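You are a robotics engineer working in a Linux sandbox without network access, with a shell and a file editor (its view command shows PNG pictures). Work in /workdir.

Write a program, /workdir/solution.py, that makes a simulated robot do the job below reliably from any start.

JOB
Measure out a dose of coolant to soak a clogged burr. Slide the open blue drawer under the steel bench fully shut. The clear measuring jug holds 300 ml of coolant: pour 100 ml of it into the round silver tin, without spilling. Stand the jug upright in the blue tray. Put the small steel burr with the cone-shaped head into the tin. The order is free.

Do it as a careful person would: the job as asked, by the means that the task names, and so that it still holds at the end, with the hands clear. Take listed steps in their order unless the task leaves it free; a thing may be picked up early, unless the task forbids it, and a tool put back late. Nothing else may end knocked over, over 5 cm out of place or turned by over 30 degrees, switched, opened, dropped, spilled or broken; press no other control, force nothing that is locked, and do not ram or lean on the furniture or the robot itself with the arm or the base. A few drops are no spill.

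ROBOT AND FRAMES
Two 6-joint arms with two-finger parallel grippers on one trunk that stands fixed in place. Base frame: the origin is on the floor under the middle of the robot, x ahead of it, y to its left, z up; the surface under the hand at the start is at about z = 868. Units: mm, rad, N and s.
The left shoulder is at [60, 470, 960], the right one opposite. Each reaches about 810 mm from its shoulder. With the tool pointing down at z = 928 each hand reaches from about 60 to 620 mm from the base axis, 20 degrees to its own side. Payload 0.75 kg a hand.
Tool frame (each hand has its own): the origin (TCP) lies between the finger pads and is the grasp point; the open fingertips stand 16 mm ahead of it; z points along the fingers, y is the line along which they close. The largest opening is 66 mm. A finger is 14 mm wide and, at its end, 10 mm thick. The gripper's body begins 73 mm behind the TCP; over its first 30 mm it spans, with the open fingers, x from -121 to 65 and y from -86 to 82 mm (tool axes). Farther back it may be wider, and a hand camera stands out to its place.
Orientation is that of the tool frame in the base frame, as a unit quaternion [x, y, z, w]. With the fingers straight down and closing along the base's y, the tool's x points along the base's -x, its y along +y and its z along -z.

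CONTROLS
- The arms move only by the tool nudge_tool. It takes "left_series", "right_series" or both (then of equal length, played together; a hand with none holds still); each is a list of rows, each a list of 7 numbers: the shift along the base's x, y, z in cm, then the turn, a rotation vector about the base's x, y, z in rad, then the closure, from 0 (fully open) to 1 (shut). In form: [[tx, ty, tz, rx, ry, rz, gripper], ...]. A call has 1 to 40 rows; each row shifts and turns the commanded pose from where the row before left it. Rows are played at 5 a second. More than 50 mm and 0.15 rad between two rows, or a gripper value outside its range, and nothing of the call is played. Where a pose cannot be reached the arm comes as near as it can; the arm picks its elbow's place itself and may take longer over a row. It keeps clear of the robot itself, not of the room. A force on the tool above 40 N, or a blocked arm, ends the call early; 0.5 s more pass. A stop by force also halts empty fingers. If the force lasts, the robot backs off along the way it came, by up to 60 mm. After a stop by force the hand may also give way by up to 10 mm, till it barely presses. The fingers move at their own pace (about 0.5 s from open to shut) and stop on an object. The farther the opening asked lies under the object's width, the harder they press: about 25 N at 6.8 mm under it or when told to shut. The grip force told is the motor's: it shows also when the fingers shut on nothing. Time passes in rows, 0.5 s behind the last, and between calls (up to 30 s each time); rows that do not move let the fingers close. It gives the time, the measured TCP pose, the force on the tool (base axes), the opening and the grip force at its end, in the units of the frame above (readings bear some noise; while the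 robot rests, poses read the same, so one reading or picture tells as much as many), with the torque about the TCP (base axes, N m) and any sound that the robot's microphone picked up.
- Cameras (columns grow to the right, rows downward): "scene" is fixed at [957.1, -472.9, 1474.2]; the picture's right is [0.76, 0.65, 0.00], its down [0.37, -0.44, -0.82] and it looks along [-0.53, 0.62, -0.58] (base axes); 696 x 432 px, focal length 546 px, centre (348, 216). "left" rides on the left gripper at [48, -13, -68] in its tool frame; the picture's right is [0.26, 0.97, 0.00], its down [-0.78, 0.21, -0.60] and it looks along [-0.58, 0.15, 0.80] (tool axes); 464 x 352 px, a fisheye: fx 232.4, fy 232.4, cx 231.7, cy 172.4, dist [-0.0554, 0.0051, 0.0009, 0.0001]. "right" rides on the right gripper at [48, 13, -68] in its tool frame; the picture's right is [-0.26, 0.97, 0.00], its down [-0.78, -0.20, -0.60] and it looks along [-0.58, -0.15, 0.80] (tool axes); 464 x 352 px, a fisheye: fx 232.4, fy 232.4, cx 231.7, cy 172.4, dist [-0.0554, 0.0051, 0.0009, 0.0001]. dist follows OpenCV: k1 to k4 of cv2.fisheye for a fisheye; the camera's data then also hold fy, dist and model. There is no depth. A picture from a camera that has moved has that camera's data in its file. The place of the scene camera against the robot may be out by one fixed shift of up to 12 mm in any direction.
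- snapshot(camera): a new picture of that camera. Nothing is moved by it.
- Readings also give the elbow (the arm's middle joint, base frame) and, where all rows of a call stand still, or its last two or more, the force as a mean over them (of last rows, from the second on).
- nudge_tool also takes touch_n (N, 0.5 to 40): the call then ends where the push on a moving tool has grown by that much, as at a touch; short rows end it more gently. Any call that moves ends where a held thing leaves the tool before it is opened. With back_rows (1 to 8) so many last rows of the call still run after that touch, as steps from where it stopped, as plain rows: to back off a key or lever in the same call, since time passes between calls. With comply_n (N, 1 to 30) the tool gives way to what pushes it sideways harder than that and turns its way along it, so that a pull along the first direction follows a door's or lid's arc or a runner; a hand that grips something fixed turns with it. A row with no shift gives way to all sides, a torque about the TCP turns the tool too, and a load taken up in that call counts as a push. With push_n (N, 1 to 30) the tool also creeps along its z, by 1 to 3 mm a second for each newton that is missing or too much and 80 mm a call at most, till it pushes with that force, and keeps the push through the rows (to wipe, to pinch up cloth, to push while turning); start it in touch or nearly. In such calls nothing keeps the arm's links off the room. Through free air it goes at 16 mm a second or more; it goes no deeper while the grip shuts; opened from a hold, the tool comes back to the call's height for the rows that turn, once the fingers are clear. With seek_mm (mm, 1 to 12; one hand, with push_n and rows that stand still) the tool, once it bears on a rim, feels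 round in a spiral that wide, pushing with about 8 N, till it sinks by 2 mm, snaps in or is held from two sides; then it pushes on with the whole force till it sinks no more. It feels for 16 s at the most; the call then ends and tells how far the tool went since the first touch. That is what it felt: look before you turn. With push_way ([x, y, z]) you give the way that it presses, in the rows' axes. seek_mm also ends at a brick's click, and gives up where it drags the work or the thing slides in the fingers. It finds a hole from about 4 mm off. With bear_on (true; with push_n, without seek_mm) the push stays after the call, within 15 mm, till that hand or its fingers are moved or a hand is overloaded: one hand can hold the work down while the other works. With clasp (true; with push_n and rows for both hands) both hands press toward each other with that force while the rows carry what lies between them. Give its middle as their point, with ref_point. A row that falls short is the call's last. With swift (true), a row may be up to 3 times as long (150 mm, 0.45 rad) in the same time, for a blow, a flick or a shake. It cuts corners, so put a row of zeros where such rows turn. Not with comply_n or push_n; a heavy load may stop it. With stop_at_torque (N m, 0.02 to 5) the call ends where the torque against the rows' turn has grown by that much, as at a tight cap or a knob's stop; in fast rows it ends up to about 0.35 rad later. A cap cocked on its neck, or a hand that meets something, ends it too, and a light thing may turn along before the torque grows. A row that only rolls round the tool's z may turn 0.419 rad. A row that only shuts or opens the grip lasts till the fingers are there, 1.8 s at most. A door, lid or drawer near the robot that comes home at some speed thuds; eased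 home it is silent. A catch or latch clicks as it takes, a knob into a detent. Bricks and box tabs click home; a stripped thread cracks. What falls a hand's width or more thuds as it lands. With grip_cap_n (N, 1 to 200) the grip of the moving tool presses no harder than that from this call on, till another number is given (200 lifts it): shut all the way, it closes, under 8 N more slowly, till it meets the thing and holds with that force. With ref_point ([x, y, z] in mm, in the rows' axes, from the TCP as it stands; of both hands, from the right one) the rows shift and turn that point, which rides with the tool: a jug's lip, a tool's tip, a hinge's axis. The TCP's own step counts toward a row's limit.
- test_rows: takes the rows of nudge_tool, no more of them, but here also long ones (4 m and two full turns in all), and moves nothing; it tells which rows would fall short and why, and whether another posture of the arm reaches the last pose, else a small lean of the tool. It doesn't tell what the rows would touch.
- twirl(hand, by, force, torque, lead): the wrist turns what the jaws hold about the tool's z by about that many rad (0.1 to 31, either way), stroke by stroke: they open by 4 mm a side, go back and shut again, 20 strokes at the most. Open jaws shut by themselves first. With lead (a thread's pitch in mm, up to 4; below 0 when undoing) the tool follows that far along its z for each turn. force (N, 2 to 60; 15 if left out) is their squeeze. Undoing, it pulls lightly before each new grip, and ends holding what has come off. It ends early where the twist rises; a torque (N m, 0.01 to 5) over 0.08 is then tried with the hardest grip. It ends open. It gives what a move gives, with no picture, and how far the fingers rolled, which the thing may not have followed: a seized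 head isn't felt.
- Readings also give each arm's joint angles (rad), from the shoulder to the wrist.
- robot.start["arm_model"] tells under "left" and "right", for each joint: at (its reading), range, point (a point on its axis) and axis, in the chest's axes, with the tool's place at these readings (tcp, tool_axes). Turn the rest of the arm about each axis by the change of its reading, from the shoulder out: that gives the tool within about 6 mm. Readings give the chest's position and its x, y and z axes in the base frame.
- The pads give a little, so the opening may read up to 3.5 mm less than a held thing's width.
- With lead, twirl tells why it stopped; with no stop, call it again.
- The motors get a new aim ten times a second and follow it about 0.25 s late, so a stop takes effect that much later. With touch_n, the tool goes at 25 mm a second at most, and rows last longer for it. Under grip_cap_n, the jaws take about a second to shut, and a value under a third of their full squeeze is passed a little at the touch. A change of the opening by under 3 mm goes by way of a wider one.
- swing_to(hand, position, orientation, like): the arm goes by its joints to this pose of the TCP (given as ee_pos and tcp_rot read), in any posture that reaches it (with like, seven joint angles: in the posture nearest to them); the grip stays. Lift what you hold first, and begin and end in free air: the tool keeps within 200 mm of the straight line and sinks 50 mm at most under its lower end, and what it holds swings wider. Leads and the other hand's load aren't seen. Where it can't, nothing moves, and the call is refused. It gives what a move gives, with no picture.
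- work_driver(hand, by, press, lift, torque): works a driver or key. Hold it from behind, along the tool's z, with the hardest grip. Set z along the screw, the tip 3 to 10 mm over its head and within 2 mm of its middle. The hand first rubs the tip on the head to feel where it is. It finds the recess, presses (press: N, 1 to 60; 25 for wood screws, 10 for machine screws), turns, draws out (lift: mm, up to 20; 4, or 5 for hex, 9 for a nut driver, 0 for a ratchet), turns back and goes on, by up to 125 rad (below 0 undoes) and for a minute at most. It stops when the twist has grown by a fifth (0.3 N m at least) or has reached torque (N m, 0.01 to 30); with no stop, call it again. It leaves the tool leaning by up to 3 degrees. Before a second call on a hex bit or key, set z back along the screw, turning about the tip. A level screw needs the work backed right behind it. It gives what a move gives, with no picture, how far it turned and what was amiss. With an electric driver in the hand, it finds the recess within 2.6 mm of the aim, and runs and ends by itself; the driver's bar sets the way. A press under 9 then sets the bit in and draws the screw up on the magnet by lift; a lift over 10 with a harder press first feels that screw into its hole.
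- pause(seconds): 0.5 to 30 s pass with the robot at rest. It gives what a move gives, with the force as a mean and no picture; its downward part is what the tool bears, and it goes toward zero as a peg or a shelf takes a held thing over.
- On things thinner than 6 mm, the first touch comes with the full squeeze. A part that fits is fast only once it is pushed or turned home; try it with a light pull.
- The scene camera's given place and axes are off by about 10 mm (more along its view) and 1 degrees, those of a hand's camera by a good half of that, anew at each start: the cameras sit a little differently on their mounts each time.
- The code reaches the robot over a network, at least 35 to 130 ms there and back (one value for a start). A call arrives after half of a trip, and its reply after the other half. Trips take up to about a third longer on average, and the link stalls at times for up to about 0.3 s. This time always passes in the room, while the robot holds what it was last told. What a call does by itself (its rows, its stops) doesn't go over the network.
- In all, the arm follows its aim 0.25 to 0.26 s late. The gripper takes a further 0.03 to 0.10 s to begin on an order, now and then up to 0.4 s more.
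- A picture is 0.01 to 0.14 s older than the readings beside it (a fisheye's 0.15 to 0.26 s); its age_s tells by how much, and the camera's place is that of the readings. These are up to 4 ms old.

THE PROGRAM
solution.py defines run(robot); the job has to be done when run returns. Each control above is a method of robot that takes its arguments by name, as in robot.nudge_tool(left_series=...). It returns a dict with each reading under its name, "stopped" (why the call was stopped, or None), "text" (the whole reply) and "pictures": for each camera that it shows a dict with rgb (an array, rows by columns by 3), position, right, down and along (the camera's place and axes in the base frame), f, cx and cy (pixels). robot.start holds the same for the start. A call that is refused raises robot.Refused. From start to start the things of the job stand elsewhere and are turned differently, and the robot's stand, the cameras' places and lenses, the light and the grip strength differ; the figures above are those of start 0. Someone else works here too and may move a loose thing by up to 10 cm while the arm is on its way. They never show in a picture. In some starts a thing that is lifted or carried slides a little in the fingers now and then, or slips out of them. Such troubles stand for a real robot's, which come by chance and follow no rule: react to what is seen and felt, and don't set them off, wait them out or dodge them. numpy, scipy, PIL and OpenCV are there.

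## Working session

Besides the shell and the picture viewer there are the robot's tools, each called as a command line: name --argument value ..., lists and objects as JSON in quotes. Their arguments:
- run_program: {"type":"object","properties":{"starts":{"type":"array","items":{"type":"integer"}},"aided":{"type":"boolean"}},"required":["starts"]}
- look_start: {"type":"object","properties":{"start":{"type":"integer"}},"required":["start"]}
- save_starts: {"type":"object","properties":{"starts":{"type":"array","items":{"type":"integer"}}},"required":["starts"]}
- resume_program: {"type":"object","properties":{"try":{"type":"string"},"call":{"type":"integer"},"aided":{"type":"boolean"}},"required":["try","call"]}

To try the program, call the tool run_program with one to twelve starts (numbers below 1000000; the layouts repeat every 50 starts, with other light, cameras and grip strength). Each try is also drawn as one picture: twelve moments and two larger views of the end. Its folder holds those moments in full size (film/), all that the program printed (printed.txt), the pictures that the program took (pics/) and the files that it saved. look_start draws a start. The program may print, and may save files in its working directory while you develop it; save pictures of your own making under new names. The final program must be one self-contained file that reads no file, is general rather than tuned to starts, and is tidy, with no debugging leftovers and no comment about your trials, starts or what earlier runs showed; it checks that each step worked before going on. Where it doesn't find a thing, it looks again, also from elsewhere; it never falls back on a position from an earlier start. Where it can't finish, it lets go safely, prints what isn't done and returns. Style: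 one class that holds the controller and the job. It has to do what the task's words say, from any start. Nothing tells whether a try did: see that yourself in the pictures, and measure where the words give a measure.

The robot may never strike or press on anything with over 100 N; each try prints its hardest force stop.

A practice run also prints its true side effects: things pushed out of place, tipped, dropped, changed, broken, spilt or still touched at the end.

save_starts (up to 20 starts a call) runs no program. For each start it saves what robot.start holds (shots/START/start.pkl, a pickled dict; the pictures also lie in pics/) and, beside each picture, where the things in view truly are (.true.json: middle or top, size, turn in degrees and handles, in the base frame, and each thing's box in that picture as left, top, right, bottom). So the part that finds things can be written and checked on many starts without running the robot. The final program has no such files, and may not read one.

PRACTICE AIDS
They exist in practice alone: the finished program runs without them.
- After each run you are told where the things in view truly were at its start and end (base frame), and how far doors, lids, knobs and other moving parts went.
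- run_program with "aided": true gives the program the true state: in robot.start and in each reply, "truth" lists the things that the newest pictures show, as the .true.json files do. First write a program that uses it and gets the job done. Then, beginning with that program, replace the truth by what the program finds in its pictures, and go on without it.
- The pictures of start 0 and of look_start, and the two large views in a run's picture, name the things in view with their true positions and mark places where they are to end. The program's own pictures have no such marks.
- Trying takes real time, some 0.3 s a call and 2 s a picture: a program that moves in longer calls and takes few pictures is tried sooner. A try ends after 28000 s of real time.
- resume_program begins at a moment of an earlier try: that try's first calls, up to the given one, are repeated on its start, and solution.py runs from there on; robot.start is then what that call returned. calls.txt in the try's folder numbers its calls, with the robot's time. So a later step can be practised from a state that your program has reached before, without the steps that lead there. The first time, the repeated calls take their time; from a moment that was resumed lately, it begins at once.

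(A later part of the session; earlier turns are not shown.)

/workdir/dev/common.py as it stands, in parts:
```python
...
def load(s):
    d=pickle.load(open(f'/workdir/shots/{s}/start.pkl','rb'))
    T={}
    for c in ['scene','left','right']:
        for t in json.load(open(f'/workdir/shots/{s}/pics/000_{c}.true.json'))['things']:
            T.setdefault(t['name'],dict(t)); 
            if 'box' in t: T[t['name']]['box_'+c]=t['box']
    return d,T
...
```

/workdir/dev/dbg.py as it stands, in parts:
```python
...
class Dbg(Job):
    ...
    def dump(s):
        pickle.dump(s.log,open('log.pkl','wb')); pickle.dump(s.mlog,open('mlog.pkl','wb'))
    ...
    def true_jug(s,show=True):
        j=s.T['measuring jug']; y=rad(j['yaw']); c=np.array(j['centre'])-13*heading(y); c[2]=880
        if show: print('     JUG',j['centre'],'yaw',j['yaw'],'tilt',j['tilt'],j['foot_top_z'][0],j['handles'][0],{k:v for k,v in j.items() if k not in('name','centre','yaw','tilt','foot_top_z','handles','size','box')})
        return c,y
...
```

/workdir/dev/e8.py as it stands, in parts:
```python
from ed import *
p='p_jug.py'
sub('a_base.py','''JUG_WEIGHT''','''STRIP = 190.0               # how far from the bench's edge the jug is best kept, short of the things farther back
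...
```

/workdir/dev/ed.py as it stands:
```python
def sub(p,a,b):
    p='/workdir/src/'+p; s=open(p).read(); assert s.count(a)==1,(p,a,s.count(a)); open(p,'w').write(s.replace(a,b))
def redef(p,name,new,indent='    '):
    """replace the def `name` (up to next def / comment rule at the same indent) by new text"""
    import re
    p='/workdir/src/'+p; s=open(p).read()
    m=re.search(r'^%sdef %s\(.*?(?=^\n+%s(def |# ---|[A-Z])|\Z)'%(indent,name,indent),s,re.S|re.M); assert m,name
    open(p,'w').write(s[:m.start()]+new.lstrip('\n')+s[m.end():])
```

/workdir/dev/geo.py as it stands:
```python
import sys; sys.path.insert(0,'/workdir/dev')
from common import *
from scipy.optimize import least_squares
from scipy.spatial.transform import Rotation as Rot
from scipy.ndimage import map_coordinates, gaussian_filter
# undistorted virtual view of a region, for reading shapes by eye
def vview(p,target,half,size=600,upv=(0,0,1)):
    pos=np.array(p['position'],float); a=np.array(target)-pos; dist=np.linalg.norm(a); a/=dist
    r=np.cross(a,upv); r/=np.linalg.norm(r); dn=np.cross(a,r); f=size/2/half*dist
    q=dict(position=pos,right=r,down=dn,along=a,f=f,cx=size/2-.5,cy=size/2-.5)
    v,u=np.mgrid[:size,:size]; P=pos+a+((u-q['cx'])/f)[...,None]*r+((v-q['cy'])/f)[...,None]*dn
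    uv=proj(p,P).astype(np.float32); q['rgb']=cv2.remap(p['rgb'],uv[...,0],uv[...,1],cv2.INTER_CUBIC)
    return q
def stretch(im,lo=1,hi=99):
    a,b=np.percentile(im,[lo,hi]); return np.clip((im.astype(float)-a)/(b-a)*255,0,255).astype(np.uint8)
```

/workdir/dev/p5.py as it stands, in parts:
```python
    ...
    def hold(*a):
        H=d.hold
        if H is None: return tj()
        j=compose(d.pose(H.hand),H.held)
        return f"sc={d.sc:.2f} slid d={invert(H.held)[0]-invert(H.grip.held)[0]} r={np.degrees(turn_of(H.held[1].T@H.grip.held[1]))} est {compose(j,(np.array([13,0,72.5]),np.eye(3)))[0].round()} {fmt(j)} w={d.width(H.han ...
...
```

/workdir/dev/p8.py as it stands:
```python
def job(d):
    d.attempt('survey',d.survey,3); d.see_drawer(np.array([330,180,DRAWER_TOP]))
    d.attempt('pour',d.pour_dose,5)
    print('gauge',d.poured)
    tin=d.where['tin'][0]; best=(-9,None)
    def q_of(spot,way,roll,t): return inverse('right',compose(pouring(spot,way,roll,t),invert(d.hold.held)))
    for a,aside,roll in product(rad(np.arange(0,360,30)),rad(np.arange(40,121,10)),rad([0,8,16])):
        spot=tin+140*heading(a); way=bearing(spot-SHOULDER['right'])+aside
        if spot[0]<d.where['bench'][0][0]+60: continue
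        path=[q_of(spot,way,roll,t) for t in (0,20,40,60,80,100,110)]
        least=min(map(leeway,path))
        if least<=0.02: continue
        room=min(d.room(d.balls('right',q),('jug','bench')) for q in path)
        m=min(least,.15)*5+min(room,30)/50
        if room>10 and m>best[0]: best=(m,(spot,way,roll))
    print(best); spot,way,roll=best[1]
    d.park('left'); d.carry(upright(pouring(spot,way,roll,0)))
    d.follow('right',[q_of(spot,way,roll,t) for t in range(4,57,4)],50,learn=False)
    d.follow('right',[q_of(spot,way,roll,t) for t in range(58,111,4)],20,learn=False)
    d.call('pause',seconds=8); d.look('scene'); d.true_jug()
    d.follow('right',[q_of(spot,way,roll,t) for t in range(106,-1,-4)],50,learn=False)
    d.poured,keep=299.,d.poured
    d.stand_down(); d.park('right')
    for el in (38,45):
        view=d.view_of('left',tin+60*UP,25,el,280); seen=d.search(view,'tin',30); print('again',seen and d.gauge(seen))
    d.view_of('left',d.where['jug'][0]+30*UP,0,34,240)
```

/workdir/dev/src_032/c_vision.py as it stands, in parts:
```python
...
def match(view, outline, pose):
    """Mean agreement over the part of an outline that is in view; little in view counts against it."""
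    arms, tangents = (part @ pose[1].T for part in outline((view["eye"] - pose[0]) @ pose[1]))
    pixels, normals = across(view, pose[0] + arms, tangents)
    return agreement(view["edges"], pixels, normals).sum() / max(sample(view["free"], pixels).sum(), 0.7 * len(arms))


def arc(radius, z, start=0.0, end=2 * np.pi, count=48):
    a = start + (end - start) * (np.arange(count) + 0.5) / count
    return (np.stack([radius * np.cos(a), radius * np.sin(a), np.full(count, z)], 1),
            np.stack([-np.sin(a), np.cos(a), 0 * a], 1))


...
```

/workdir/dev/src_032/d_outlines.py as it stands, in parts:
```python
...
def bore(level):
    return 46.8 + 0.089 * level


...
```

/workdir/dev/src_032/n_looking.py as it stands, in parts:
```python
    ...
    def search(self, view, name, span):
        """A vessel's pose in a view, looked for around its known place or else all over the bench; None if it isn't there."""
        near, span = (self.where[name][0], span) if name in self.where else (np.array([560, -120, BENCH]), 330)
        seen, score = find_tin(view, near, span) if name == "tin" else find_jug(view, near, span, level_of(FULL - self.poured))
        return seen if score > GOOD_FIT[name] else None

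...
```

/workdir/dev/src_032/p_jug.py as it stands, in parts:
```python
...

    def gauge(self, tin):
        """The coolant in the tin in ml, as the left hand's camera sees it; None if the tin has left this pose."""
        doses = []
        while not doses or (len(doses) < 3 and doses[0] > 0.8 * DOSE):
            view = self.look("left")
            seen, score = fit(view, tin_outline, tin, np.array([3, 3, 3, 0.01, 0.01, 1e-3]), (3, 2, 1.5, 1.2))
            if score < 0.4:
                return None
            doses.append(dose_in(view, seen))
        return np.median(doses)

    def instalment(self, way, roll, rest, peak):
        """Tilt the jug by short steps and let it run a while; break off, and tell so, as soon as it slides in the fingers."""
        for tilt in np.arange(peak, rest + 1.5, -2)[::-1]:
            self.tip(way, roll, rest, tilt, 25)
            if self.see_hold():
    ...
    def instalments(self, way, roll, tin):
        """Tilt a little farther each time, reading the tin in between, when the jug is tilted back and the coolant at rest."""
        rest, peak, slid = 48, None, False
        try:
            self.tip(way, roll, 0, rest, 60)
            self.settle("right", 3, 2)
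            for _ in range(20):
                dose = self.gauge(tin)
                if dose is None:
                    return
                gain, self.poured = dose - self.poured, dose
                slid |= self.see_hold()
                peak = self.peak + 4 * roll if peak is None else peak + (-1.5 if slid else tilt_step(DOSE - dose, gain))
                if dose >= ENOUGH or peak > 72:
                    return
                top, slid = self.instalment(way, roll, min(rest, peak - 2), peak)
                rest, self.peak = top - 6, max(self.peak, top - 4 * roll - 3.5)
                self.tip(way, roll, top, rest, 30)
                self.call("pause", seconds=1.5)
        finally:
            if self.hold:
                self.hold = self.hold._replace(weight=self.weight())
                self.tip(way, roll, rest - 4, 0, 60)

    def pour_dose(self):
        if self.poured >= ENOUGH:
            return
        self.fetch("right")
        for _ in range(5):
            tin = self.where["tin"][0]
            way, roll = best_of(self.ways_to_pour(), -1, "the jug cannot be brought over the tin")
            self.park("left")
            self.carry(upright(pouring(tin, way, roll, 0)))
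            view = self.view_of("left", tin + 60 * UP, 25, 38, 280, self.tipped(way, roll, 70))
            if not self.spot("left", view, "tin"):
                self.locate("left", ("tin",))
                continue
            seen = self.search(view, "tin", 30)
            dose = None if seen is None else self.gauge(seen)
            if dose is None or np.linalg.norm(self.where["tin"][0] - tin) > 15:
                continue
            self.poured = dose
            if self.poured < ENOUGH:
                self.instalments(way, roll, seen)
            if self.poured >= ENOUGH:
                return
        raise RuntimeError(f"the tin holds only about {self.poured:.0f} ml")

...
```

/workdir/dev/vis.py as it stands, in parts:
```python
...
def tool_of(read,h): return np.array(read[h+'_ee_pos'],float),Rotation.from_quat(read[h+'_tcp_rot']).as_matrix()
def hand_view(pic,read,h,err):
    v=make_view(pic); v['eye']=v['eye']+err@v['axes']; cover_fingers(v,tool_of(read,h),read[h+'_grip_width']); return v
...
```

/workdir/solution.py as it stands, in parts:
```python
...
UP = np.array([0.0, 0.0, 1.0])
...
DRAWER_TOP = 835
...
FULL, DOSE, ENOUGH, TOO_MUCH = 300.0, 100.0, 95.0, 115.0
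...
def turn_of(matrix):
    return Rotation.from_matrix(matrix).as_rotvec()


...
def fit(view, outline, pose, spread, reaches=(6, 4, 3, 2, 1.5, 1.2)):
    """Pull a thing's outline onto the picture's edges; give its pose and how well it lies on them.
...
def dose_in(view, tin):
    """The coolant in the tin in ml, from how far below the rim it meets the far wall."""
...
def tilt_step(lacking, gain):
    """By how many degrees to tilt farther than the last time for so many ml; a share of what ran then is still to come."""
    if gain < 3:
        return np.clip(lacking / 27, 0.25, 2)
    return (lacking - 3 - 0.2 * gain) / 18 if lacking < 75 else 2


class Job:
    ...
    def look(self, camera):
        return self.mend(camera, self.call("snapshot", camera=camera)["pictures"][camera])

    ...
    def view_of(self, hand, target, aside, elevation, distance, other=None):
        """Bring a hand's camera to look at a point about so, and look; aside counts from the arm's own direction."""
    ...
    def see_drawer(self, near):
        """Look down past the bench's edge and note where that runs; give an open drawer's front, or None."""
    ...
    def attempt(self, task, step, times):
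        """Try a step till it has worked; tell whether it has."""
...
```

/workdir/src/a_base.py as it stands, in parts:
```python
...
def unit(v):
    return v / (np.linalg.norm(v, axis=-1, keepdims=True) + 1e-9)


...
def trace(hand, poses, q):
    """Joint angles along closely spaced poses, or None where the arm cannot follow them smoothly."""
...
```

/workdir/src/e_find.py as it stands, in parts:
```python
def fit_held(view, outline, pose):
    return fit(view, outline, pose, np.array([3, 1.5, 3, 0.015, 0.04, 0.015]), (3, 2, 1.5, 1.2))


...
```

```bash
cd /workdir/dev; cat > e_tmp.py <<'EOF'
from ed import *
redef('p_jug.py','gauge','''    def gauge(self, tin):
        """The coolant in the tin in ml, as the left hand's camera sees it; None if the tin has moved or seems emptier."""
        doses = []
        while not doses or (len(doses) < 3 and not self.poured - 5 < doses[0] < 0.8 * DOSE):
            view = self.look("left")
            seen, score = fit(view, tin_outline, tin, np.array([3, 3, 3, 0.01, 0.01, 1e-3]), (3, 2, 1.5, 1.2))
            if score < 0.4:
                return None
            doses.append(dose_in(view, seen))
        return np.median(doses) if np.median(doses) > self.poured - 20 else None

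    def pitch(self):
        """By how many degrees the spout has sunk since the jug was taken."""
        return np.degrees(turn_of(self.hold.held[1].T @ self.hold.grip.held[1])[1])
''')
sub('p_jug.py','''        rest, peak, slid = 48, None, False
''','''        rest, peak, slid, pitch = 48, None, False, self.pitch()
''')
sub('p_jug.py','''                peak = self.peak + 4 * roll if peak is None else peak + (-1.5 if slid else tilt_step(DOSE - dose, gain))
''','''                step = min(self.pitch() - pitch, 0) - 1.5 if slid else tilt_step(DOSE - dose, gain)
                peak, pitch = self.peak + 4 * roll if peak is None else peak + step, self.pitch()
''')
sub('p_jug.py','''        for _ in range(5):
            tin = self.where["tin"][0]
            way, roll''','''        for aside in (25, 40, 10, 25, 0):
            tin = self.where["tin"][0]
            way, roll''')
sub('p_jug.py','tin + 60 * UP, 25, 38, 280','tin + 60 * UP, aside, 38, 280')
EOF
python e_tmp.py; cd ..; python - <<'EOF'
s=open('dev/p8.py').read()
s=s.replace("""    d.attempt('survey',d.survey,3); d.see_drawer(np.array([330,180,DRAWER_TOP]))
    d.attempt('pour',d.pour_dose,5)
""","""    G=[]; di=dose_in
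    def di2(view,tin):
        r=di(view,tin); G.append(dict(n=d.ncall,eye=view['eye'].copy(),axes=view['axes'].copy(),tin=tin,val=r,where=d.where['tin'])); pickle.dump(G,open('gauge.pkl','wb')); return r
    globals()['dose_in']=di2
    d.attempt('survey',d.survey,3); d.attempt('drawer',d.shut_drawer,3); d.attempt('burr',d.put_burr,3)
    d.attempt('pour',d.pour_dose,7)
""").replace("d.poured,keep=299.,d.poured\n","d.poured,keep=299.,d.poured\n").replace("    for el in (38,45):\n","    d.poured=keep\n    for el in (38,):\n").replace("    d.view_of('left',d.where['jug'][0]+30*UP,0,34,240)\n","").replace("print(best); ","").replace("d.look('scene'); d.true_jug()","d.look('scene')")
open('dev/p8.py','w').write(s)
EOF
dev/build.sh dev/dbg.py dev/p5.py dev/p8.py; sed -n '/def instalments/,/def tray_places/p' solution.py
```

```text
1914 solution.py
    def instalments(self, way, roll, tin):
        """Tilt a little farther each time, reading the tin in between, when the jug is tilted back and the coolant at rest."""
        rest, peak, slid, pitch = 48, None, False, self.pitch()
        try:
            self.tip(way, roll, 0, rest, 60)
            self.settle("right", 3, 2)
            for _ in range(20):
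                dose = self.gauge(tin)
                if dose is None:
                    return
                gain, self.poured = dose - self.poured, dose
                slid |= self.see_hold()
                step = min(self.pitch() - pitch, 0) - 1.5 if slid else tilt_step(DOSE - dose, gain)
                peak, pitch = self.peak + 4 * roll if peak is None else peak + step, self.pitch()
                if dose >= ENOUGH or peak > 72:
                    return
                top, slid = self.instalment(way, roll, min(rest, peak - 2), peak)
                rest, self.peak = top - 6, max(self.peak, top - 4 * roll - 3.5)
                self.tip(way, roll, top, rest, 30)
                self.call("pause", seconds=1.5)
        finally:
            if self.hold:
                self.hold = self.hold._replace(weight=self.weight())
                self.tip(way, roll, rest - 4, 0, 60)

    def pour_dose(self):
        if self.poured >= ENOUGH:
            return
        self.fetch("right")
        for aside in (25, 40, 10, 25, 0):
            tin = self.where["tin"][0]
            way, roll = best_of(self.ways_to_pour(), -1, "the jug cannot be brought over the tin")
            self.park("left")
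            self.carry(upright(pouring(tin, way, roll, 0)))
            view = self.view_of("left", tin + 60 * UP, aside, 38, 280, self.tipped(way, roll, 70))
            if not self.spot("left", view, "tin"):
                self.locate("left", ("tin",))
                continue
            seen = self.search(view, "tin", 30)
            dose = None if seen is None else self.gauge(seen)
            if dose is None or np.linalg.norm(self.where["tin"][0] - tin) > 15:
                continue
            self.poured = dose
            if self.poured < ENOUGH:
                self.instalments(way, roll, seen)
            if self.poured >= ENOUGH:
                return
        raise RuntimeError(f"the tin holds only about {self.poured:.0f} ml")

    # ------------------------------------------------------------ the tray

    def tray_places(self):
```

run_program --starts '[56,59,61,63,66,68,71,77,83,89]' --aided true

```text
start 56: the program ran to its end; ended at 489 s after 274 calls; force stops 0; side effects: spilled 212 ml or g; something was spilt; picture: runs/033_start56/film.png
truly, at the start (base frame, mm): left bench drawer middle [491.0, 200.0, 780.0], slid to 60.0 (shut 0.0, open 360.0); measuring jug middle [664.0, -44.0, 952.0], turned -9.0 degrees; offcut tin middle [503.0, -116.0, 905.0], turned 79.0 degrees; raw tray top [578.0, 370.0, 884.0], turned 135.0 degrees; cone burr middle [513.0, -300.0, 885.0], turned -90.0 degrees; hex key middle [440.0, 70.0, 751.0], turned -90.0 degrees
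truly, at the end (base frame, mm): left bench drawer middle [551.0, 200.0, 780.0], slid to -0.0 (shut 0.0, open 360.0); measuring jug middle [520.0, -389.0, 952.0], turned -90.0 degrees; offcut tin middle [503.0, -117.0, 905.0], turned 78.0 degrees; raw tray top [578.0, 370.0, 884.0], turned 135.0 degrees; index card middle [715.0, -220.0, 881.0], turned -96.0 degrees
truly, parts that move: left bench drawer slides from 0 (shut) to 360 (open) mm: 60 at the start, 0 to 60 on the way, -0 at the end; right bench drawer slides from 0 (shut) to 360 (open) mm: 0 at the start, 0 to 0 on the way, 0 at the end
gauge 97.63787096514369
again 94.98662065388895
248 trace lines; calls 274 pics 81 real 1382 s

start 59: the program ran to its end; ended at 485 s after 280 calls; force stops 0; side effects: spilled 212 ml or g; something was spilt; picture: runs/033_start59/film.png
truly, at the start (base frame, mm): left bench drawer middle [491.0, 200.0, 780.0], slid to 60.0 (shut 0.0, open 360.0); measuring jug middle [671.0, -66.0, 952.0], turned 5.0 degrees; offcut tin middle [598.0, -239.0, 905.0], turned -3.0 degrees; raw tray top [574.0, 250.0, 884.0], turned 146.0 degrees; cone burr middle [513.0, -300.0, 885.0], turned -90.0 degrees; hex key middle [440.0, 70.0, 751.0], turned -90.0 degrees; blue parts tray middle [574.0, 250.0, 900.0], turned 146.0 degrees
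truly, at the end (base frame, mm): left bench drawer middle [551.0, 200.0, 780.0], slid to -0.0 (shut 0.0, open 360.0); measuring jug middle [488.0, -370.0, 952.0], turned -97.0 degrees; offcut tin middle [597.0, -240.0, 905.0], turned -2.0 degrees; raw tray top [574.0, 250.0, 884.0], turned 146.0 degrees; index card middle [715.0, -220.0, 881.0], turned -96.0 degrees; blue parts tray middle [574.0, 250.0, 900.0], turned 146.0 degrees; plug gauge middle [720.0, -475.0, 887.0], turned -70.0 degrees
truly, parts that move: left bench drawer slides from 0 (shut) to 360 (open) mm: 60 at the start, -0 to 60 on the way, -0 at the end; right bench drawer slides from 0 (shut) to 360 (open) mm: 0 at the start, 0 to 0 on the way, 0 at the end; near spindle switch turns from 0 (shut) to 80 (open) degrees: 0 at the start, 0 to 0 on the way, 0 at the end
gauge 98.96404918020927
again 93.73817273347423
246 trace lines; calls 280 pics 89 real 1469 s

start 61: the program ran to its end; ended at 481 s after 277 calls; force stops 0; side effects: spilled 212 ml or g; something was spilt; picture: runs/033_start61/film.png
truly, at the start (base frame, mm): left bench drawer middle [491.0, 150.0, 780.0], slid to 60.0 (shut 0.0, open 360.0); measuring jug middle [597.0, -94.0, 952.0], turned 20.0 degrees; offcut tin middle [545.0, -268.0, 905.0], turned -67.0 degrees; raw tray top [602.0, 330.0, 884.0], turned 40.0 degrees; cone burr middle [513.0, -350.0, 885.0], turned -90.0 degrees; hex key middle [440.0, 20.0, 751.0], turned -90.0 degrees
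truly, at the end (base frame, mm): left bench drawer middle [551.0, 150.0, 780.0], slid to -0.0 (shut 0.0, open 360.0); measuring jug middle [498.0, -520.0, 952.0], turned -115.0 degrees; offcut tin middle [547.0, -268.0, 905.0], turned -66.0 degrees; raw tray top [602.0, 330.0, 884.0], turned 40.0 degrees; index card middle [715.0, -270.0, 881.0], turned -96.0 degrees
truly, parts that move: left bench drawer slides from 0 (shut) to 360 (open) mm: 60 at the start, -0 to 60 on the way, -0 at the end; right bench drawer slides from 0 (shut) to 360 (open) mm: 0 at the start, 0 to 0 on the way, 0 at the end
gauge 97.48033103489371
again 93.51863324900273
245 trace lines; calls 277 pics 79 real 1349 s

start 63: the program ran to its end; ended at 518 s after 308 calls; force stops 1, the hardest at 40 N; side effects: spilled 209 ml or g; something was spilt; picture: runs/033_start63/film.png
truly, at the start (base frame, mm): left bench drawer middle [541.0, 150.0, 780.0], slid to 60.0 (shut 0.0, open 360.0); measuring jug middle [713.0, -117.0, 952.0], turned -6.0 degrees; offcut tin middle [605.0, -274.0, 905.0], turned -178.0 degrees; raw tray top [784.0, 258.0, 884.0], turned -145.0 degrees; cone burr middle [563.0, -350.0, 885.0], turned -90.0 degrees; hex key middle [490.0, 20.0, 751.0], turned -90.0 degrees
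truly, at the end (base frame, mm): left bench drawer middle [601.0, 150.0, 780.0], slid to -0.0 (shut 0.0, open 360.0); measuring jug middle [554.0, -519.0, 952.0], turned -117.0 degrees; offcut tin middle [605.0, -274.0, 905.0], turned -178.0 degrees; raw tray top [784.0, 258.0, 884.0], turned -145.0 degrees; index card middle [765.0, -270.0, 881.0], turned -96.0 degrees
truly, parts that move: left bench drawer slides from 0 (shut) to 360 (open) mm: 60 at the start, -0 to 60 on the way, -0 at the end; right bench drawer slides from 0 (shut) to 360 (open) mm: 0 at the start, 0 to 0 on the way, 0 at the end
STOPPED 46 nudge_tool stopped in row 5 (left hand): the force on the tool passed its limit at 40 N (the readings are from after the stop); the commanded pose is now the measured one
gauge 104.78763652024143
again 97.40235515174518
263 trace lines; calls 308 pics 95 real 1461 s

start 66: the program ran to its end; ended at 473 s after 295 calls; force stops 0; side effects: spilled 212 ml or g; something was spilt; picture: runs/033_start66/film.png
truly, at the start (base frame, mm): left bench drawer middle [441.0, 200.0, 780.0], slid to 60.0 (shut 0.0, open 360.0); measuring jug middle [582.0, -38.0, 952.0], turned 19.0 degrees; offcut tin middle [393.0, -131.0, 905.0], turned 59.0 degrees; raw tray top [573.0, 349.0, 884.0], turned -93.0 degrees; cone burr middle [463.0, -300.0, 885.0], turned -90.0 degrees; blue parts tray middle [573.0, 349.0, 900.0], turned -93.0 degrees; hex key middle [390.0, 70.0, 751.0], turned -90.0 degrees; spanner middle [500.0, 180.0, 754.0], turned 6.0 degrees
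truly, at the end (base frame, mm): left bench drawer middle [501.0, 200.0, 780.0], slid to -0.0 (shut 0.0, open 360.0); measuring jug middle [468.0, -385.0, 952.0], turned -99.0 degrees; offcut tin middle [393.0, -131.0, 905.0], turned 59.0 degrees; raw tray top [573.0, 349.0, 884.0], turned -93.0 degrees; plug gauge middle [670.0, -475.0, 887.0], turned -70.0 degrees
truly, parts that move: left bench drawer slides from 0 (shut) to 360 (open) mm: 60 at the start, -0 to 60 on the way, -0 at the end; right bench drawer slides from 0 (shut) to 360 (open) mm: 0 at the start, 0 to 0 on the way, 0 at the end
gauge 95.43110712068898
again 89.90181107196413
259 trace lines; calls 295 pics 92 real 1441 s

start 68: the program ran to its end; ended at 486 s after 263 calls; force stops 0; side effects: spilled 215 ml or g; something was spilt; picture: runs/033_start68/film.png
truly, at the start (base frame, mm): left bench drawer middle [441.0, 150.0, 780.0], slid to 60.0 (shut 0.0, open 360.0); measuring jug middle [475.0, 42.0, 952.0], turned 161.0 degrees; offcut tin middle [564.0, -368.0, 905.0], turned 109.0 degrees; raw tray top [561.0, 328.0, 884.0], turned -10.0 degrees; cone burr middle [463.0, -350.0, 885.0], turned -90.0 degrees; hex key middle [390.0, 20.0, 751.0], turned -90.0 degrees; blue parts tray middle [561.0, 328.0, 900.0], turned -10.0 degrees
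truly, at the end (base frame, mm): left bench drawer middle [501.0, 150.0, 780.0], slid to -0.0 (shut 0.0, open 360.0); measuring jug middle [440.0, -432.0, 952.0], turned -103.0 degrees; offcut tin middle [566.0, -371.0, 905.0], turned 115.0 degrees; raw tray top [561.0, 328.0, 884.0], turned -10.0 degrees; index card middle [665.0, -270.0, 881.0], turned -96.0 degrees; plug gauge middle [670.0, -525.0, 887.0], turned -70.0 degrees
truly, parts that move: left bench drawer slides from 0 (shut) to 360 (open) mm: 60 at the start, -0 to 60 on the way, -0 at the end; right bench drawer slides from 0 (shut) to 360 (open) mm: 0 at the start, 0 to 0 on the way, 0 at the end; near spindle switch turns from 0 (shut) to 80 (open) degrees: 0 at the start, 0 to 0 on the way, 0 at the end; far spindle switch turns from 0 (shut) to 80 (open) degrees: 0 at the start, 0 to 0 on the way, 0 at the end
gauge 95.4421662106655
again 96.87564078872728
225 trace lines; calls 263 pics 82 real 1258 s

start 71: the program ran to its end; ended at 419 s after 243 calls; force stops 0; side effects: spilled 212 ml or g; something was spilt; picture: runs/033_start71/film.png
truly, at the start (base frame, mm): left bench drawer middle [441.0, 250.0, 780.0], slid to 60.0 (shut 0.0, open 360.0); measuring jug middle [479.0, -2.0, 952.0], turned 175.0 degrees; offcut tin middle [408.0, -160.0, 905.0], turned 146.0 degrees; raw tray top [596.0, 258.0, 884.0], turned 17.0 degrees; cone burr middle [463.0, -250.0, 885.0], turned -90.0 degrees; hex key middle [390.0, 120.0, 751.0], turned -90.0 degrees; blue parts tray middle [596.0, 258.0, 900.0], turned 17.0 degrees
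truly, at the end (base frame, mm): left bench drawer middle [501.0, 250.0, 780.0], slid to -0.0 (shut 0.0, open 360.0); measuring jug middle [446.0, -433.0, 952.0], turned -101.0 degrees; offcut tin middle [408.0, -160.0, 905.0], turned 146.0 degrees; raw tray top [596.0, 258.0, 884.0], turned 17.0 degrees; index card middle [665.0, -170.0, 881.0], turned -96.0 degrees; right bench drawer middle [501.0, -610.0, 780.0], slid to 0.0 (shut 0.0, open 360.0); plug gauge middle [670.0, -425.0, 887.0], turned -70.0 degrees
truly, parts that move: left bench drawer slides from 0 (shut) to 360 (open) mm: 60 at the start, -0 to 60 on the way, -0 at the end; right bench drawer slides from 0 (shut) to 360 (open) mm: 0 at the start, 0 to 0 on the way, 0 at the end
gauge 96.65086811304998
again 95.91469181329465
211 trace lines; calls 243 pics 75 real 1127 s

start 77: the program ran to its end; ended at 457 s after 261 calls; force stops 0; side effects: spilled 216 ml or g; something was spilt; picture: runs/033_start77/film.png
truly, at the start (base frame, mm): left bench drawer middle [441.0, 100.0, 780.0], slid to 60.0 (shut 0.0, open 360.0); measuring jug middle [461.0, -121.0, 952.0], turned -2.0 degrees; offcut tin middle [559.0, -391.0, 905.0], turned 6.0 degrees; raw tray top [589.0, 215.0, 884.0], turned -70.0 degrees; cone burr middle [463.0, -400.0, 885.0], turned -90.0 degrees; blue parts tray middle [589.0, 215.0, 900.0], turned -70.0 degrees; hex key middle [390.0, -30.0, 751.0], turned -90.0 degrees
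truly, at the end (base frame, mm): left bench drawer middle [501.0, 100.0, 780.0], slid to -0.0 (shut 0.0, open 360.0); measuring jug middle [444.0, -466.0, 952.0], turned -98.0 degrees; offcut tin middle [535.0, -346.0, 905.0], turned 15.0 degrees; raw tray top [589.0, 215.0, 884.0], turned -70.0 degrees; index card middle [665.0, -320.0, 881.0], turned -96.0 degrees
truly, parts that move: left bench drawer slides from 0 (shut) to 360 (open) mm: 60 at the start, -0 to 60 on the way, -0 at the end; right bench drawer slides from 0 (shut) to 360 (open) mm: 0 at the start, 0 to 0 on the way, 0 at the end; near spindle switch turns from 0 (shut) to 80 (open) degrees: 0 at the start, 0 to 0 on the way, 0 at the end
gauge 98.18498513702286
again 96.4706460450877
229 trace lines; calls 261 pics 77 real 1277 s

start 83: the program ran to its end; ended at 432 s after 281 calls; force stops 0; side effects: spilled 210 ml or g; something was spilt; picture: runs/033_start83/film.png
truly, at the start (base frame, mm): left bench drawer middle [491.0, 200.0, 780.0], slid to 60.0 (shut 0.0, open 360.0); measuring jug middle [555.0, -74.0, 952.0], turned 177.0 degrees; offcut tin middle [492.0, -211.0, 905.0], turned 12.0 degrees; raw tray top [619.0, 200.0, 884.0], turned -12.0 degrees; cone burr middle [513.0, -300.0, 885.0], turned -90.0 degrees; hex key middle [440.0, 70.0, 751.0], turned -90.0 degrees; blue parts tray middle [619.0, 200.0, 900.0], turned -12.0 degrees
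truly, at the end (base frame, mm): left bench drawer middle [551.0, 200.0, 780.0], slid to -0.0 (shut 0.0, open 360.0); measuring jug middle [510.0, -483.0, 952.0], turned -112.0 degrees; offcut tin middle [492.0, -211.0, 905.0], turned 12.0 degrees; raw tray top [619.0, 200.0, 884.0], turned -12.0 degrees; index card middle [738.0, -247.0, 881.0], turned -85.0 degrees; blue parts tray middle [619.0, 200.0, 900.0], turned -12.0 degrees
truly, parts that move: left bench drawer slides from 0 (shut) to 360 (open) mm: 60 at the start, -0 to 60 on the way, -0 at the end; right bench drawer slides from 0 (shut) to 360 (open) mm: 0 at the start, 0 to 0 on the way, 0 at the end
Trouble in trying to pour: the jug has slid far in the fingers
gauge 100.55080291723833
again 95.21188159916998
246 trace lines; calls 281 pics 93 real 1344 s

start 89: the program ran to its end; ended at 461 s after 273 calls; force stops 0; side effects: spilled 208 ml or g; something was spilt; picture: runs/033_start89/film.png
truly, at the start (base frame, mm): left bench drawer middle [441.0, 150.0, 780.0], slid to 60.0 (shut 0.0, open 360.0); measuring jug middle [452.0, -30.0, 952.0], turned 71.0 degrees; offcut tin middle [569.0, -337.0, 905.0], turned 4.0 degrees; raw tray top [636.0, 256.0, 884.0], turned -173.0 degrees; cone burr middle [463.0, -350.0, 885.0], turned -90.0 degrees; hex key middle [390.0, 20.0, 751.0], turned -90.0 degrees; index card middle [665.0, -270.0, 881.0], turned -96.0 degrees
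truly, at the end (base frame, mm): left bench drawer middle [501.0, 150.0, 780.0], slid to -0.0 (shut 0.0, open 360.0); measuring jug middle [455.0, -419.0, 952.0], turned -99.0 degrees; offcut tin middle [569.0, -337.0, 905.0], turned 4.0 degrees; raw tray top [636.0, 256.0, 884.0], turned -173.0 degrees; index card middle [665.0, -270.0, 881.0], turned -96.0 degrees; plug gauge middle [670.0, -525.0, 887.0], turned -70.0 degrees
truly, parts that move: left bench drawer slides from 0 (shut) to 360 (open) mm: 60 at the start, -0 to 60 on the way, -0 at the end; right bench drawer slides from 0 (shut) to 360 (open) mm: 0 at the start, 0 to 0 on the way, 0 at the end; near spindle switch turns from 0 (shut) to 80 (open) degrees: 0 at the start, 0 to 0 on the way, 0 at the end; far spindle switch turns from 0 (shut) to 80 (open) degrees: 0 at the start, 0 to 0 on the way, 0 at the end
gauge 103.22931033592371
again 100.04006924498067
225 trace lines; calls 273 pics 84 real 1348 s
```

```bash
cd /workdir; cd dev; cat > k5.py <<'EOF'
from vis import *
import glob,re
SP={'032_start22':170,'032_start7':199,'032_start1':195,**{'033_start%d'%s:v for s,v in zip((56,59,61,63,66,68,71,77,83,89),(212,212,212,209,212,215,212,216,210,208))}}
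def ring(up,level):
    out=arc(1,0,count=60)[0]; z=(level-bore(0)*out@up)/(up[2]+0.089*out@up); P=bore(z)[:,None]*out+np.outer(z,UP)
    return lambda eye:(P,unit(np.gradient(P,axis=0)))
vol=lambda l: np.pi*(bore(l)**3-bore(2.3)**3)/(3*0.089)/1000
for r,sp in SP.items():
    L=pickle.load(open('/workdir/runs/'+r+'/log.pkl','rb')); tr=open('/workdir/runs/'+r+'/trace.txt').read()
    n1=max(int(x) for x in re.findall(r'^ *(\d+) .*< instalments',tr,re.M)); res={0:[],1:[]}
    g=float(re.search(r'gauge (\S+)',open('/workdir/runs/'+r+'/printed.txt').read()).group(1))
    for e in L:
        if e['cam']=='right' and e['hold'] and e['hold'][0]=='right' and e['T']['measuring jug']['tilt']<8:
            v=hand_view(e['pic'],e['read'],'right',e['mount']['right']); p,A=tool_of(e['read'],'right'); v.update(eye=(v['eye']-p)@A,axes=v['axes']@A)
            pose,sc=fit_held(v,held_outline,e['hold'][1])
            if sc<0.5: continue
            best=[]
            for l in np.arange(22,50,0.25):
                best.append(max((match(v,ring(unit(UP+[a,b,0]),l),pose),l) for a in np.arange(-.12,.121,.02) for b in (-.04,0,.04)))
            s,l=max(best); res[int(e['n']>n1)].append((l,s))
    print(r,'gauge %.0f'%g,'true',300-sp,'before',[(l,round(s,2)) for l,s in res[0][-3:]],'after',[(l,round(s,2)) for l,s in res[1][:3]])
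EOF
python k5.py | sed 's/np.float[0-9]*//g'
```

```text
032_start22 gauge 125 true 130 before [((43.5), (0.56)), ((43.5), (0.57)), ((43.0), (0.66))] after [((25.75), (0.7)), ((25.75), (0.69))]
032_start7 gauge 99 true 101 before [((43.5), (0.7)), ((43.25), (0.51)), ((43.5), (0.62))] after [((29.75), (0.75)), ((31.5), (0.7))]
032_start1 gauge 97 true 105 before [((43.25), (0.59)), ((43.25), (0.63)), ((43.25), (0.64))] after [((31.0), (0.79))]
033_start56 gauge 98 true 88 before [((43.5), (0.55)), ((43.75), (0.61)), ((44.0), (0.58))] after [((32.75), (0.81)), ((32.0), (0.76))]
033_start59 gauge 99 true 88 before [((43.75), (0.3)), ((43.25), (0.34)), ((44.0), (0.36))] after [((32.0), (0.66)), ((32.25), (0.73)), ((32.25), (0.85))]
033_start61 gauge 97 true 88 before [((43.25), (0.83)), ((43.75), (0.89)), ((43.5), (0.73))] after [((32.25), (0.83)), ((32.5), (0.83))]
033_start63 gauge 105 true 91 before [((43.5), (0.84)), ((43.5), (0.83)), ((43.5), (0.8))] after [((31.75), (0.73)), ((31.75), (0.7)), ((32.0), (0.81))]
033_start66 gauge 95 true 88 before [((48.0), (0.43))] after []
033_start68 gauge 95 true 85 before [((43.75), (0.57)), ((43.25), (0.58)), ((43.5), (0.54))] after [((32.75), (0.75)), ((32.5), (0.83)), ((32.5), (0.79))]
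033_start71 gauge 97 true 88 before [((43.5), (0.67)), ((44.25), (0.73)), ((43.25), (0.84))] after [((32.0), (0.87)), ((31.5), (0.8))]
033_start77 gauge 98 true 84 before [((43.25), (0.72)), ((43.25), (0.63)), ((43.25), (0.84))] after [((32.75), (0.71)), ((32.75), (0.73))]
033_start83 gauge 101 true 90 before [((42.75), (0.55)), ((42.25), (0.57)), ((42.0), (0.73))] after [((31.25), (0.92)), ((31.0), (0.92)), ((32.5), (0.83))]
033_start89 gauge 103 true 92 before [((43.0), (0.6)), ((44.0), (0.63)), ((44.0), (0.6))] after [((32.25), (0.75)), ((41.0), (0.72)), ((32.25), (0.74))]
```

```bash
cd /workdir; awk '/> push_drawer/,/< push_drawer/' runs/033_start63/trace.txt | cut -c1-200 | sed -E 's/yaw.*tilt/t/' ; echo; awk '/> push_drawer/,/< push_drawer/' runs/033_start56/trace.txt | cut -c1-200| sed -E 's/yaw.*tilt/t/' | sed -n 4,20p
```

```text
 25  46.5 > push_drawer [[406. 130. 835.],6]
 26  48.1 < set_grip [left,0] -> None p=[ 363.  224. 1078.] e=[ 2. -1.  2.] r=[-0.5 -0.1  0.4] w=0.0 F=[-9.8, 5.7, -6.6]
 28  54.7 < move [left,([365. 280. 815.] t158.0),80] -> None p=[366. 278. 815.] e=[ 1. -2.  1.] r=[-0.1 -0.2 -0.1] w=0.0 F=[1.3, -1.4, 7.1]
 31  74.1 < move [left,([423. 280. 811.] t135.0),20] -> None p=[418. 282. 807.] e=[-5.  2. -4.] r=[ 0.2  1.  -0.4] w=0.0 F=[-5.9, 2.1, 8.2]
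 32  76.1 < move [left,([425. 280. 811.] t135.0),2] -> None p=[422. 281. 808.] e=[-3.  1. -4.] r=[0.2 0.6 0.2] w=0.0 F=[-12.4, 8.5, 6.8]
 33  78.1 < move [left,([427. 280. 811.] t135.0),2] -> None p=[425. 281. 809.] e=[-1.  1. -2.] r=[ 0.   0.3 -0.4] w=0.0 F=[-9.3, 2.8, 1.0]
 34  80.3 < move [left,([429. 280. 811.] t135.0),2] -> None p=[427. 280. 810.] e=[-1.  0. -1.] r=[-0.1  0.4  0.3] w=0.0 F=[-9.7, 4.5, -0.9]
 35  82.3 < move [left,([431. 280. 811.] t135.0),2] -> None p=[430. 280. 811.] e=[-1.  0. -0.] r=[-0.   0.3  0.1] w=0.0 F=[-12.0, 6.3, 1.5]
 36  84.3 < move [left,([433. 280. 811.] t135.0),2] -> None p=[432. 280. 810.] e=[-1. -0. -1.] r=[-0.   0.  -0.1] w=0.0 F=[-11.2, 6.2, 9.0]
 37  86.3 < move [left,([435. 280. 811.] t135.0),2] -> None p=[433. 280. 810.] e=[-2. -0. -1.] r=[0.  0.4 0.2] w=0.0 F=[-13.1, 5.3, 7.8]
 38  88.3 < move [left,([437. 280. 811.] t135.0),2] -> None p=[435. 280. 810.] e=[-1. -0. -1.] r=[ 0.1  0.2 -0.1] w=0.0 F=[-12.3, 7.0, 5.8]
 39  90.3 < move [left,([439. 280. 811.] t135.0),2] -> None p=[437. 280. 810.] e=[-2.  0. -1.] r=[-0.1  0.3 -0.3] w=0.0 F=[-10.1, 4.6, 4.9]
 40  92.3 < move [left,([441. 280. 811.] t135.0),2] -> None p=[440. 281. 810.] e=[-1.  1. -1.] r=[0.  0.4 0.2] w=0.0 F=[-12.2, 5.5, 7.2]
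 41  94.3 < move [left,([443. 280. 811.] t135.0),2] -> None p=[441. 281. 810.] e=[-1.  1. -1.] r=[0.2 0.3 0. ] w=0.0 F=[-12.0, 6.0, 7.4]
 42  96.3 < move [left,([445. 280. 811.] t135.0),2] -> None p=[444. 281. 810.] e=[-1.  1. -1.] r=[ 0.1  0.2 -0.4] w=0.0 F=[-10.1, 4.2, 5.7]
 43  98.3 < move [left,([447. 280. 811.] t135.0),2] -> None p=[444. 281. 810.] e=[-3.  1. -1.] r=[-0.1  0.5  0.3] w=0.0 F=[-16.9, 7.2, 12.0]
 44 100.3 < move [left,([449. 280. 811.] t135.0),2] -> None p=[444. 280. 810.] e=[-4.  0. -2.] r=[-0.1  0.5  0.3] w=0.0 F=[-28.7, 9.3, 14.6]
 45 102.3 < move [left,([451. 280. 811.] t135.0),2] -> None p=[444. 280. 809.] e=[-6.  0. -2.] r=[0.1 0.8 0. ] w=0.0 F=[-32.5, 12.6, 15.6]
 47 104.7 < move [left,([453. 280. 811.] t135.0),2] -> stopped in row 5 (left hand): the force on the tool passed its limit at 40 N (the readings are from after the stop); the commanded pose
 48 111.1 < move [left,([365. 280. 815.] t158.0),60] -> None p=[360. 284. 811.] e=[-5.  4. -4.] r=[0.6 0.8 0.3] w=0.0 F=[6.8, -3.9, -10.2]
 49 113.2 < move [left,([365. 280. 925.] t158.0)] -> None p=[362. 279. 922.] e=[-3. -1. -3.] r=[ 0.   0.5 -0. ] w=0.0 F=[1.1, -1.2, -10.4]
 50 114.5 < set_grip [left,66] -> None p=[363. 279. 923.] e=[-2. -1. -1.] r=[ 0.   0.3 -0. ] w=66.1 F=[4.2, -3.3, -7.7]
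 50 114.5 < push_drawer  -> None 

 29  60.4 < move [left,([365.  50. 811.] t135.0),20] -> None p=[359.  47. 810.] e=[-5. -3. -1.] r=[-0.   0.7 -0.2] w=0.0 F=[-6.7, 10.9, 4.5]
 30  62.5 < move [left,([367.  50. 811.] t135.0),2] -> None p=[361.  47. 811.] e=[-6. -3. -0.] r=[-0.   0.3 -0.3] w=0.0 F=[-8.9, 14.6, 4.9]
 31  64.5 < move [left,([369.  50. 811.] t135.0),2] -> None p=[366.  46. 811.] e=[-3. -4. -1.] r=[-0.4  0.3 -0.3] w=0.0 F=[-5.0, -0.5, 4.3]
 32  66.5 < move [left,([371.  50. 811.] t135.0),2] -> None p=[366.  46. 811.] e=[-5. -4. -1.] r=[-0.3  0.2 -0.4] w=0.0 F=[-7.3, 10.8, 3.6]
 33  68.5 < move [left,([373.  50. 811.] t135.0),2] -> None p=[367.  47. 810.] e=[-5. -3. -1.] r=[ 0.1  0.2 -0.5] w=0.0 F=[-9.9, 14.4, 5.7]
 34  70.5 < move [left,([375.  50. 811.] t135.0),2] -> None p=[371.  47. 810.] e=[-4. -3. -1.] r=[ 0.1  0.3 -0.4] w=0.0 F=[-9.8, 16.8, 4.9]
 35  72.5 < move [left,([377.  50. 811.] t135.0),2] -> None p=[371.  48. 810.] e=[-5. -2. -1.] r=[ 0.4  0.3 -0.7] w=0.0 F=[-6.7, 7.8, 2.5]
 36  74.6 < move [left,([379.  50. 811.] t135.0),2] -> None p=[374.  48. 810.] e=[-5. -2. -1.] r=[-0.   0.6 -0.3] w=0.0 F=[-10.1, 13.5, 2.5]
 37  76.6 < move [left,([381.  50. 811.] t135.0),2] -> None p=[377.  47. 811.] e=[-4. -3. -1.] r=[-0.4  0.1 -0.4] w=0.0 F=[-7.2, 8.6, 5.1]
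 38  78.6 < move [left,([383.  50. 811.] t135.0),2] -> None p=[379.  47. 811.] e=[-4. -3. -1.] r=[ 0.1 -0.1 -0.3] w=0.0 F=[-9.8, 17.3, 6.3]
 39  80.6 < move [left,([385.  50. 811.] t135.0),2] -> None p=[381.  46. 811.] e=[-4. -4. -1.] r=[-0.   0.3 -0.4] w=0.0 F=[-9.4, 13.5, 4.3]
 40  82.6 < move [left,([387.  50. 811.] t135.0),2] -> None p=[381.  47. 810.] e=[-5. -3. -1.] r=[ 0.   0.1 -0.8] w=0.0 F=[-9.8, 12.7, 4.1]
 41  84.7 < move [left,([389.  50. 811.] t135.0),2] -> None p=[385.  47. 810.] e=[-4. -3. -1.] r=[-0.   0.2 -0.7] w=0.0 F=[-10.2, 16.8, 6.0]
 42  86.7 < move [left,([391.  50. 811.] t135.0),2] -> None p=[385.  47. 810.] e=[-6. -3. -1.] r=[ 0.1  0.3 -0.5] w=0.0 F=[-11.5, 13.4, 5.1]
 43  88.7 < move [left,([393.  50. 811.] t135.0),2] -> None p=[387.  47. 810.] e=[-6. -3. -1.] r=[ 0.1  0.3 -0.5] w=0.0 F=[-11.3, 13.9, 5.7]
 44  90.7 < move [left,([395.  50. 811.] t135.0),2] -> None p=[390.  47. 810.] e=[-5. -3. -1.] r=[ 0.1  0.3 -0.4] w=0.0 F=[-10.2, 14.8, 4.8]
 45  92.7 < move [left,([397.  50. 811.] t135.0),2] -> None p=[390.  47. 810.] e=[-7. -3. -1.] r=[-0.1  0.5 -0.2] w=0.0 F=[-15.0, 18.3, 7.2]
```

```bash
cd /workdir; grep -n "slid far" runs/033_start83/trace.txt | cut -c1-40; awk '/> pour_dose/{c++} c>=1&&c<=2' runs/033_start83/trace.txt | grep -v "spot\|< tip\|set_grip" | sed -E 's/F=\[[^]]*\]//; s/est \[[^]]*\]//' | cut -c1-200 | head -40; cat dev/i4.py
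```

```text
94:102 168.9 ! see_hold the jug has slid
95:102 168.9 ! carry the jug has slid fa
96:102 168.9 ! pour_dose the jug has sli
 75 130.5 > pour_dose []
 78 134.1 locate jug [ 4.8 -7.   0. ] -1 tin [ 1.4 -6.6  0. ] tray [ 11. -10.] 0 off [ 1.6  0.3 -0.3 -2.4 -2.4 -5.3] [ 0.1  0.5 -0.7 -2.8  1.7 -3.2]
 78 134.1 < locate [right,[jug,tin]] -> None None
 78 134.1 < best_grip [right] -> [right,griph50/0] 
 79 135.1 > take_jug [right,griph50/0]
 85 143.2 < last_look [right] -> ([573. -84. 882.] yaw176 tilt0.7) 
 87 145.8 < reach [right,[ 1.   0.5  1.4 -0.9  1.   1.5],60] -> None p=[485. -76. 978.] e=[1. 1. 5.] r=[ 0.7 -0.  -0.1] w=66.0  q3=78
 89 149.1 < reach [right,[ 0.9  0.6  1.3 -0.9  0.9  1.5],30] -> None p=[513. -78. 948.] e=[-1.  1.  0.] r=[-0.3 -0.2  0. ] w=66.0  q3=75
 91 150.4 < see_hold [] -> True sc=0.68 slid d=[ 2.2 -0.4  2.6] r=[ 0.   0.2 -0.3]  ([584. -83. 880.] yaw177 tilt0.2) w=22.1 b=11.9 q3=75  TRUE [565.0, -74.0, 953.0] y177.0 t0 f880.0
 91 150.4 < take_jug  -> None sc=0.68 slid d=[ 2.2 -0.4  2.6] r=[ 0.   0.2 -0.3]  ([584. -83. 880.] yaw177 tilt0.2) w=22.1 b=11.9 q3=75  TRUE [565.0, -74.0, 953.0] y177.0 t0 f880.0
 92 151.9 > carry [([ 512. -338.  880.] yaw-84 tilt0.0)]
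 94 153.6 < see_hold [] -> False sc=0.66 slid d=[ 2.2 -0.4  2.6] r=[ 0.   0.2 -0.3]  ([588. -85. 914.] yaw176 tilt0.8) w=22.2 b=11.9 q3=72  TRUE [568.0, -76.0, 985.0] y176.0 t1 f911.0
 96 156.3 < see_hold [] -> False sc=0.64 slid d=[ 2.2 -0.4  2.6] r=[ 0.   0.2 -0.3]  ([ 622. -103.  915.] yaw-178 tilt0.7) w=22.2 b=11.9 q3=76  TRUE [602.0, -96.0, 986.0] y-178.0 t1 f912.0
 98 159.4 < see_hold [] -> False sc=0.63 slid d=[ 2.2 -0.4  2.6] r=[ 0.   0.2 -0.3]  ([ 648. -123.  915.] yaw-172 tilt1.0) w=22.2 b=11.9 q3=79  TRUE [628.0, -116.0, 987.0] y-172.0 t1 f912.0
100 163.0 < see_hold [] -> False sc=0.65 slid d=[ 2.2 -0.4  2.6] r=[ 0.   0.2 -0.3]  ([ 671. -144.  916.] yaw-165 tilt1.3) w=22.2 b=11.8 q3=82  TRUE [652.0, -139.0, 988.0] y-165.0 t2 f913.0
102 168.9 ! see_hold the jug has slid far in the fingers sc=0.66 slid d=[ 3.1 -0.8 39.4] r=[-0.   4.9  0.2]  ([ 681. -172.  882.] yaw-157 tilt2.4) w=22.2 b=11.7 q3=84  TRUE [669.0, -167.0, 957.0] y-15
102 168.9 ! carry the jug has slid far in the fingers 
102 168.9 ! pour_dose the jug has slid far in the fingers 
102 168.9 > recover []
104 171.0 > stand_down []
104 171.0 > put_jug [([ 682. -173.  880.] yaw-158 tilt0.0)]
105 172.5 < move [right,([ 616. -200.  992.] yaw-157 tilt125.1),30] -> None p=[ 619. -198.  996.] e=[3. 2. 4.] r=[ 0.5 -1.3  0.1] w=22.2 
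106 173.5 < move [right,([ 616. -200.  988.] yaw-157 tilt125.1),20] -> None p=[ 617. -198.  994.] e=[2. 2. 6.] r=[ 0.5 -1.2  0.1] w=22.2 
107 174.5 < move [right,([ 616. -200.  984.] yaw-157 tilt125.1),20] -> None p=[ 618. -197.  985.] e=[2. 2. 1.] r=[ 0.4 -1.   0.3] w=22.2 
108 175.5 < move [right,([ 616. -200.  980.] yaw-157 tilt125.1),20] -> None p=[ 618. -197.  984.] e=[2. 3. 4.] r=[ 0.5 -1.5  0.7] w=22.2 
109 176.5 < move [right,([ 616. -200.  976.] yaw-157 tilt125.1),20] -> None p=[ 618. -197.  983.] e=[3. 3. 7.] r=[ 0.1 -1.7  1. ] w=22.2 
110 177.4 < move [right,([ 616. -200.  972.] yaw-157 tilt125.1),20] -> None p=[ 619. -197.  983.] e=[ 3.  3. 11.] r=[ 0.2 -2.   0.8] w=22.2 
111 178.5 < move [right,([ 616. -200.  968.] yaw-157 tilt125.1),20] -> None p=[ 619. -196.  982.] e=[ 3.  3. 14.] r=[ 0.2 -2.4  1. ] w=22.2 
114 182.5 < reach [right,[ 0.5  0.3  1.7 -0.4  0.2  0.4],50] -> None p=[ 587. -210.  998.] e=[-1. -1. -6.] r=[-0.4  0.5  0.2] w=65.9  q3=96
115 184.3 < reach [right,[ 0.5  0.2  1.8 -0.4  0.2  0.4],50] -> None p=[ 557. -223. 1025.] e=[-0.  0. -1.] r=[ 0.1  0.2 -0.5] w=65.9  q3=102
116 185.3 < release [([ 682. -173.  880.] yaw-158 tilt0.0)] -> None TRUE [670.0, -164.0, 954.0] y-156.0 t1 f879.0
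116 185.3 < put_jug  -> None TRUE [670.0, -164.0, 954.0] y-156.0 t1 f879.0
116 185.3 < stand_down  -> None 
116 185.3 < recover  -> None 
116 185.3 > pour_dose []
119 189.9 locate jug [ 1.8 -7.8  0. ] -0 tin [ 1.5 -6.6  0. ] tray [ 11. -10.] 0 off [ 1.6  0.3 -0.3 -2.4 -2.4 -5.3] [ 0.1  0.5 -0.7 -2.8  1.7 -3.1]
119 189.9 < locate [right,[jug,tin]] -> None None
119 189.9 < best_grip [right] -> [right,griph50/0] 
120 191.4 > take_jug [right,griph50/0]
122 195.0 < last_look [right] -> ([ 687. -169.  880.] yaw-156 tilt1.6) 
import pickle,glob,numpy as np,sys
for r in sorted(glob.glob('/workdir/runs/%s_*'%sys.argv[1])):
    try: L=pickle.load(open(r+'/log.pkl','rb'))
    except Exception as e: continue
    last={}; out=[]
    for e in L:
        for k,t in e['T'].items():
            if 'drawer' in k or k=='raw tray': continue
            c=np.array(t.get('centre') or t.get('top'))
            if k in last and np.linalg.norm(c-last[k][0])>12:
                held=(k=='measuring jug' and (e['hold'] or last[k][1] or e['tag'] in('put_jug','stand_down','stand_for'))) or (k=='cone burr' and e['tag'] in('take_burr','drop_burr') and c[2]>890)
                if not held: out.append('%s n%d %s %s'%(k,e['n'],e['tag'],(c-last[k][0]).round()))
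            last[k]=c,e['hold']
    if out: print(r[14:],out)
```

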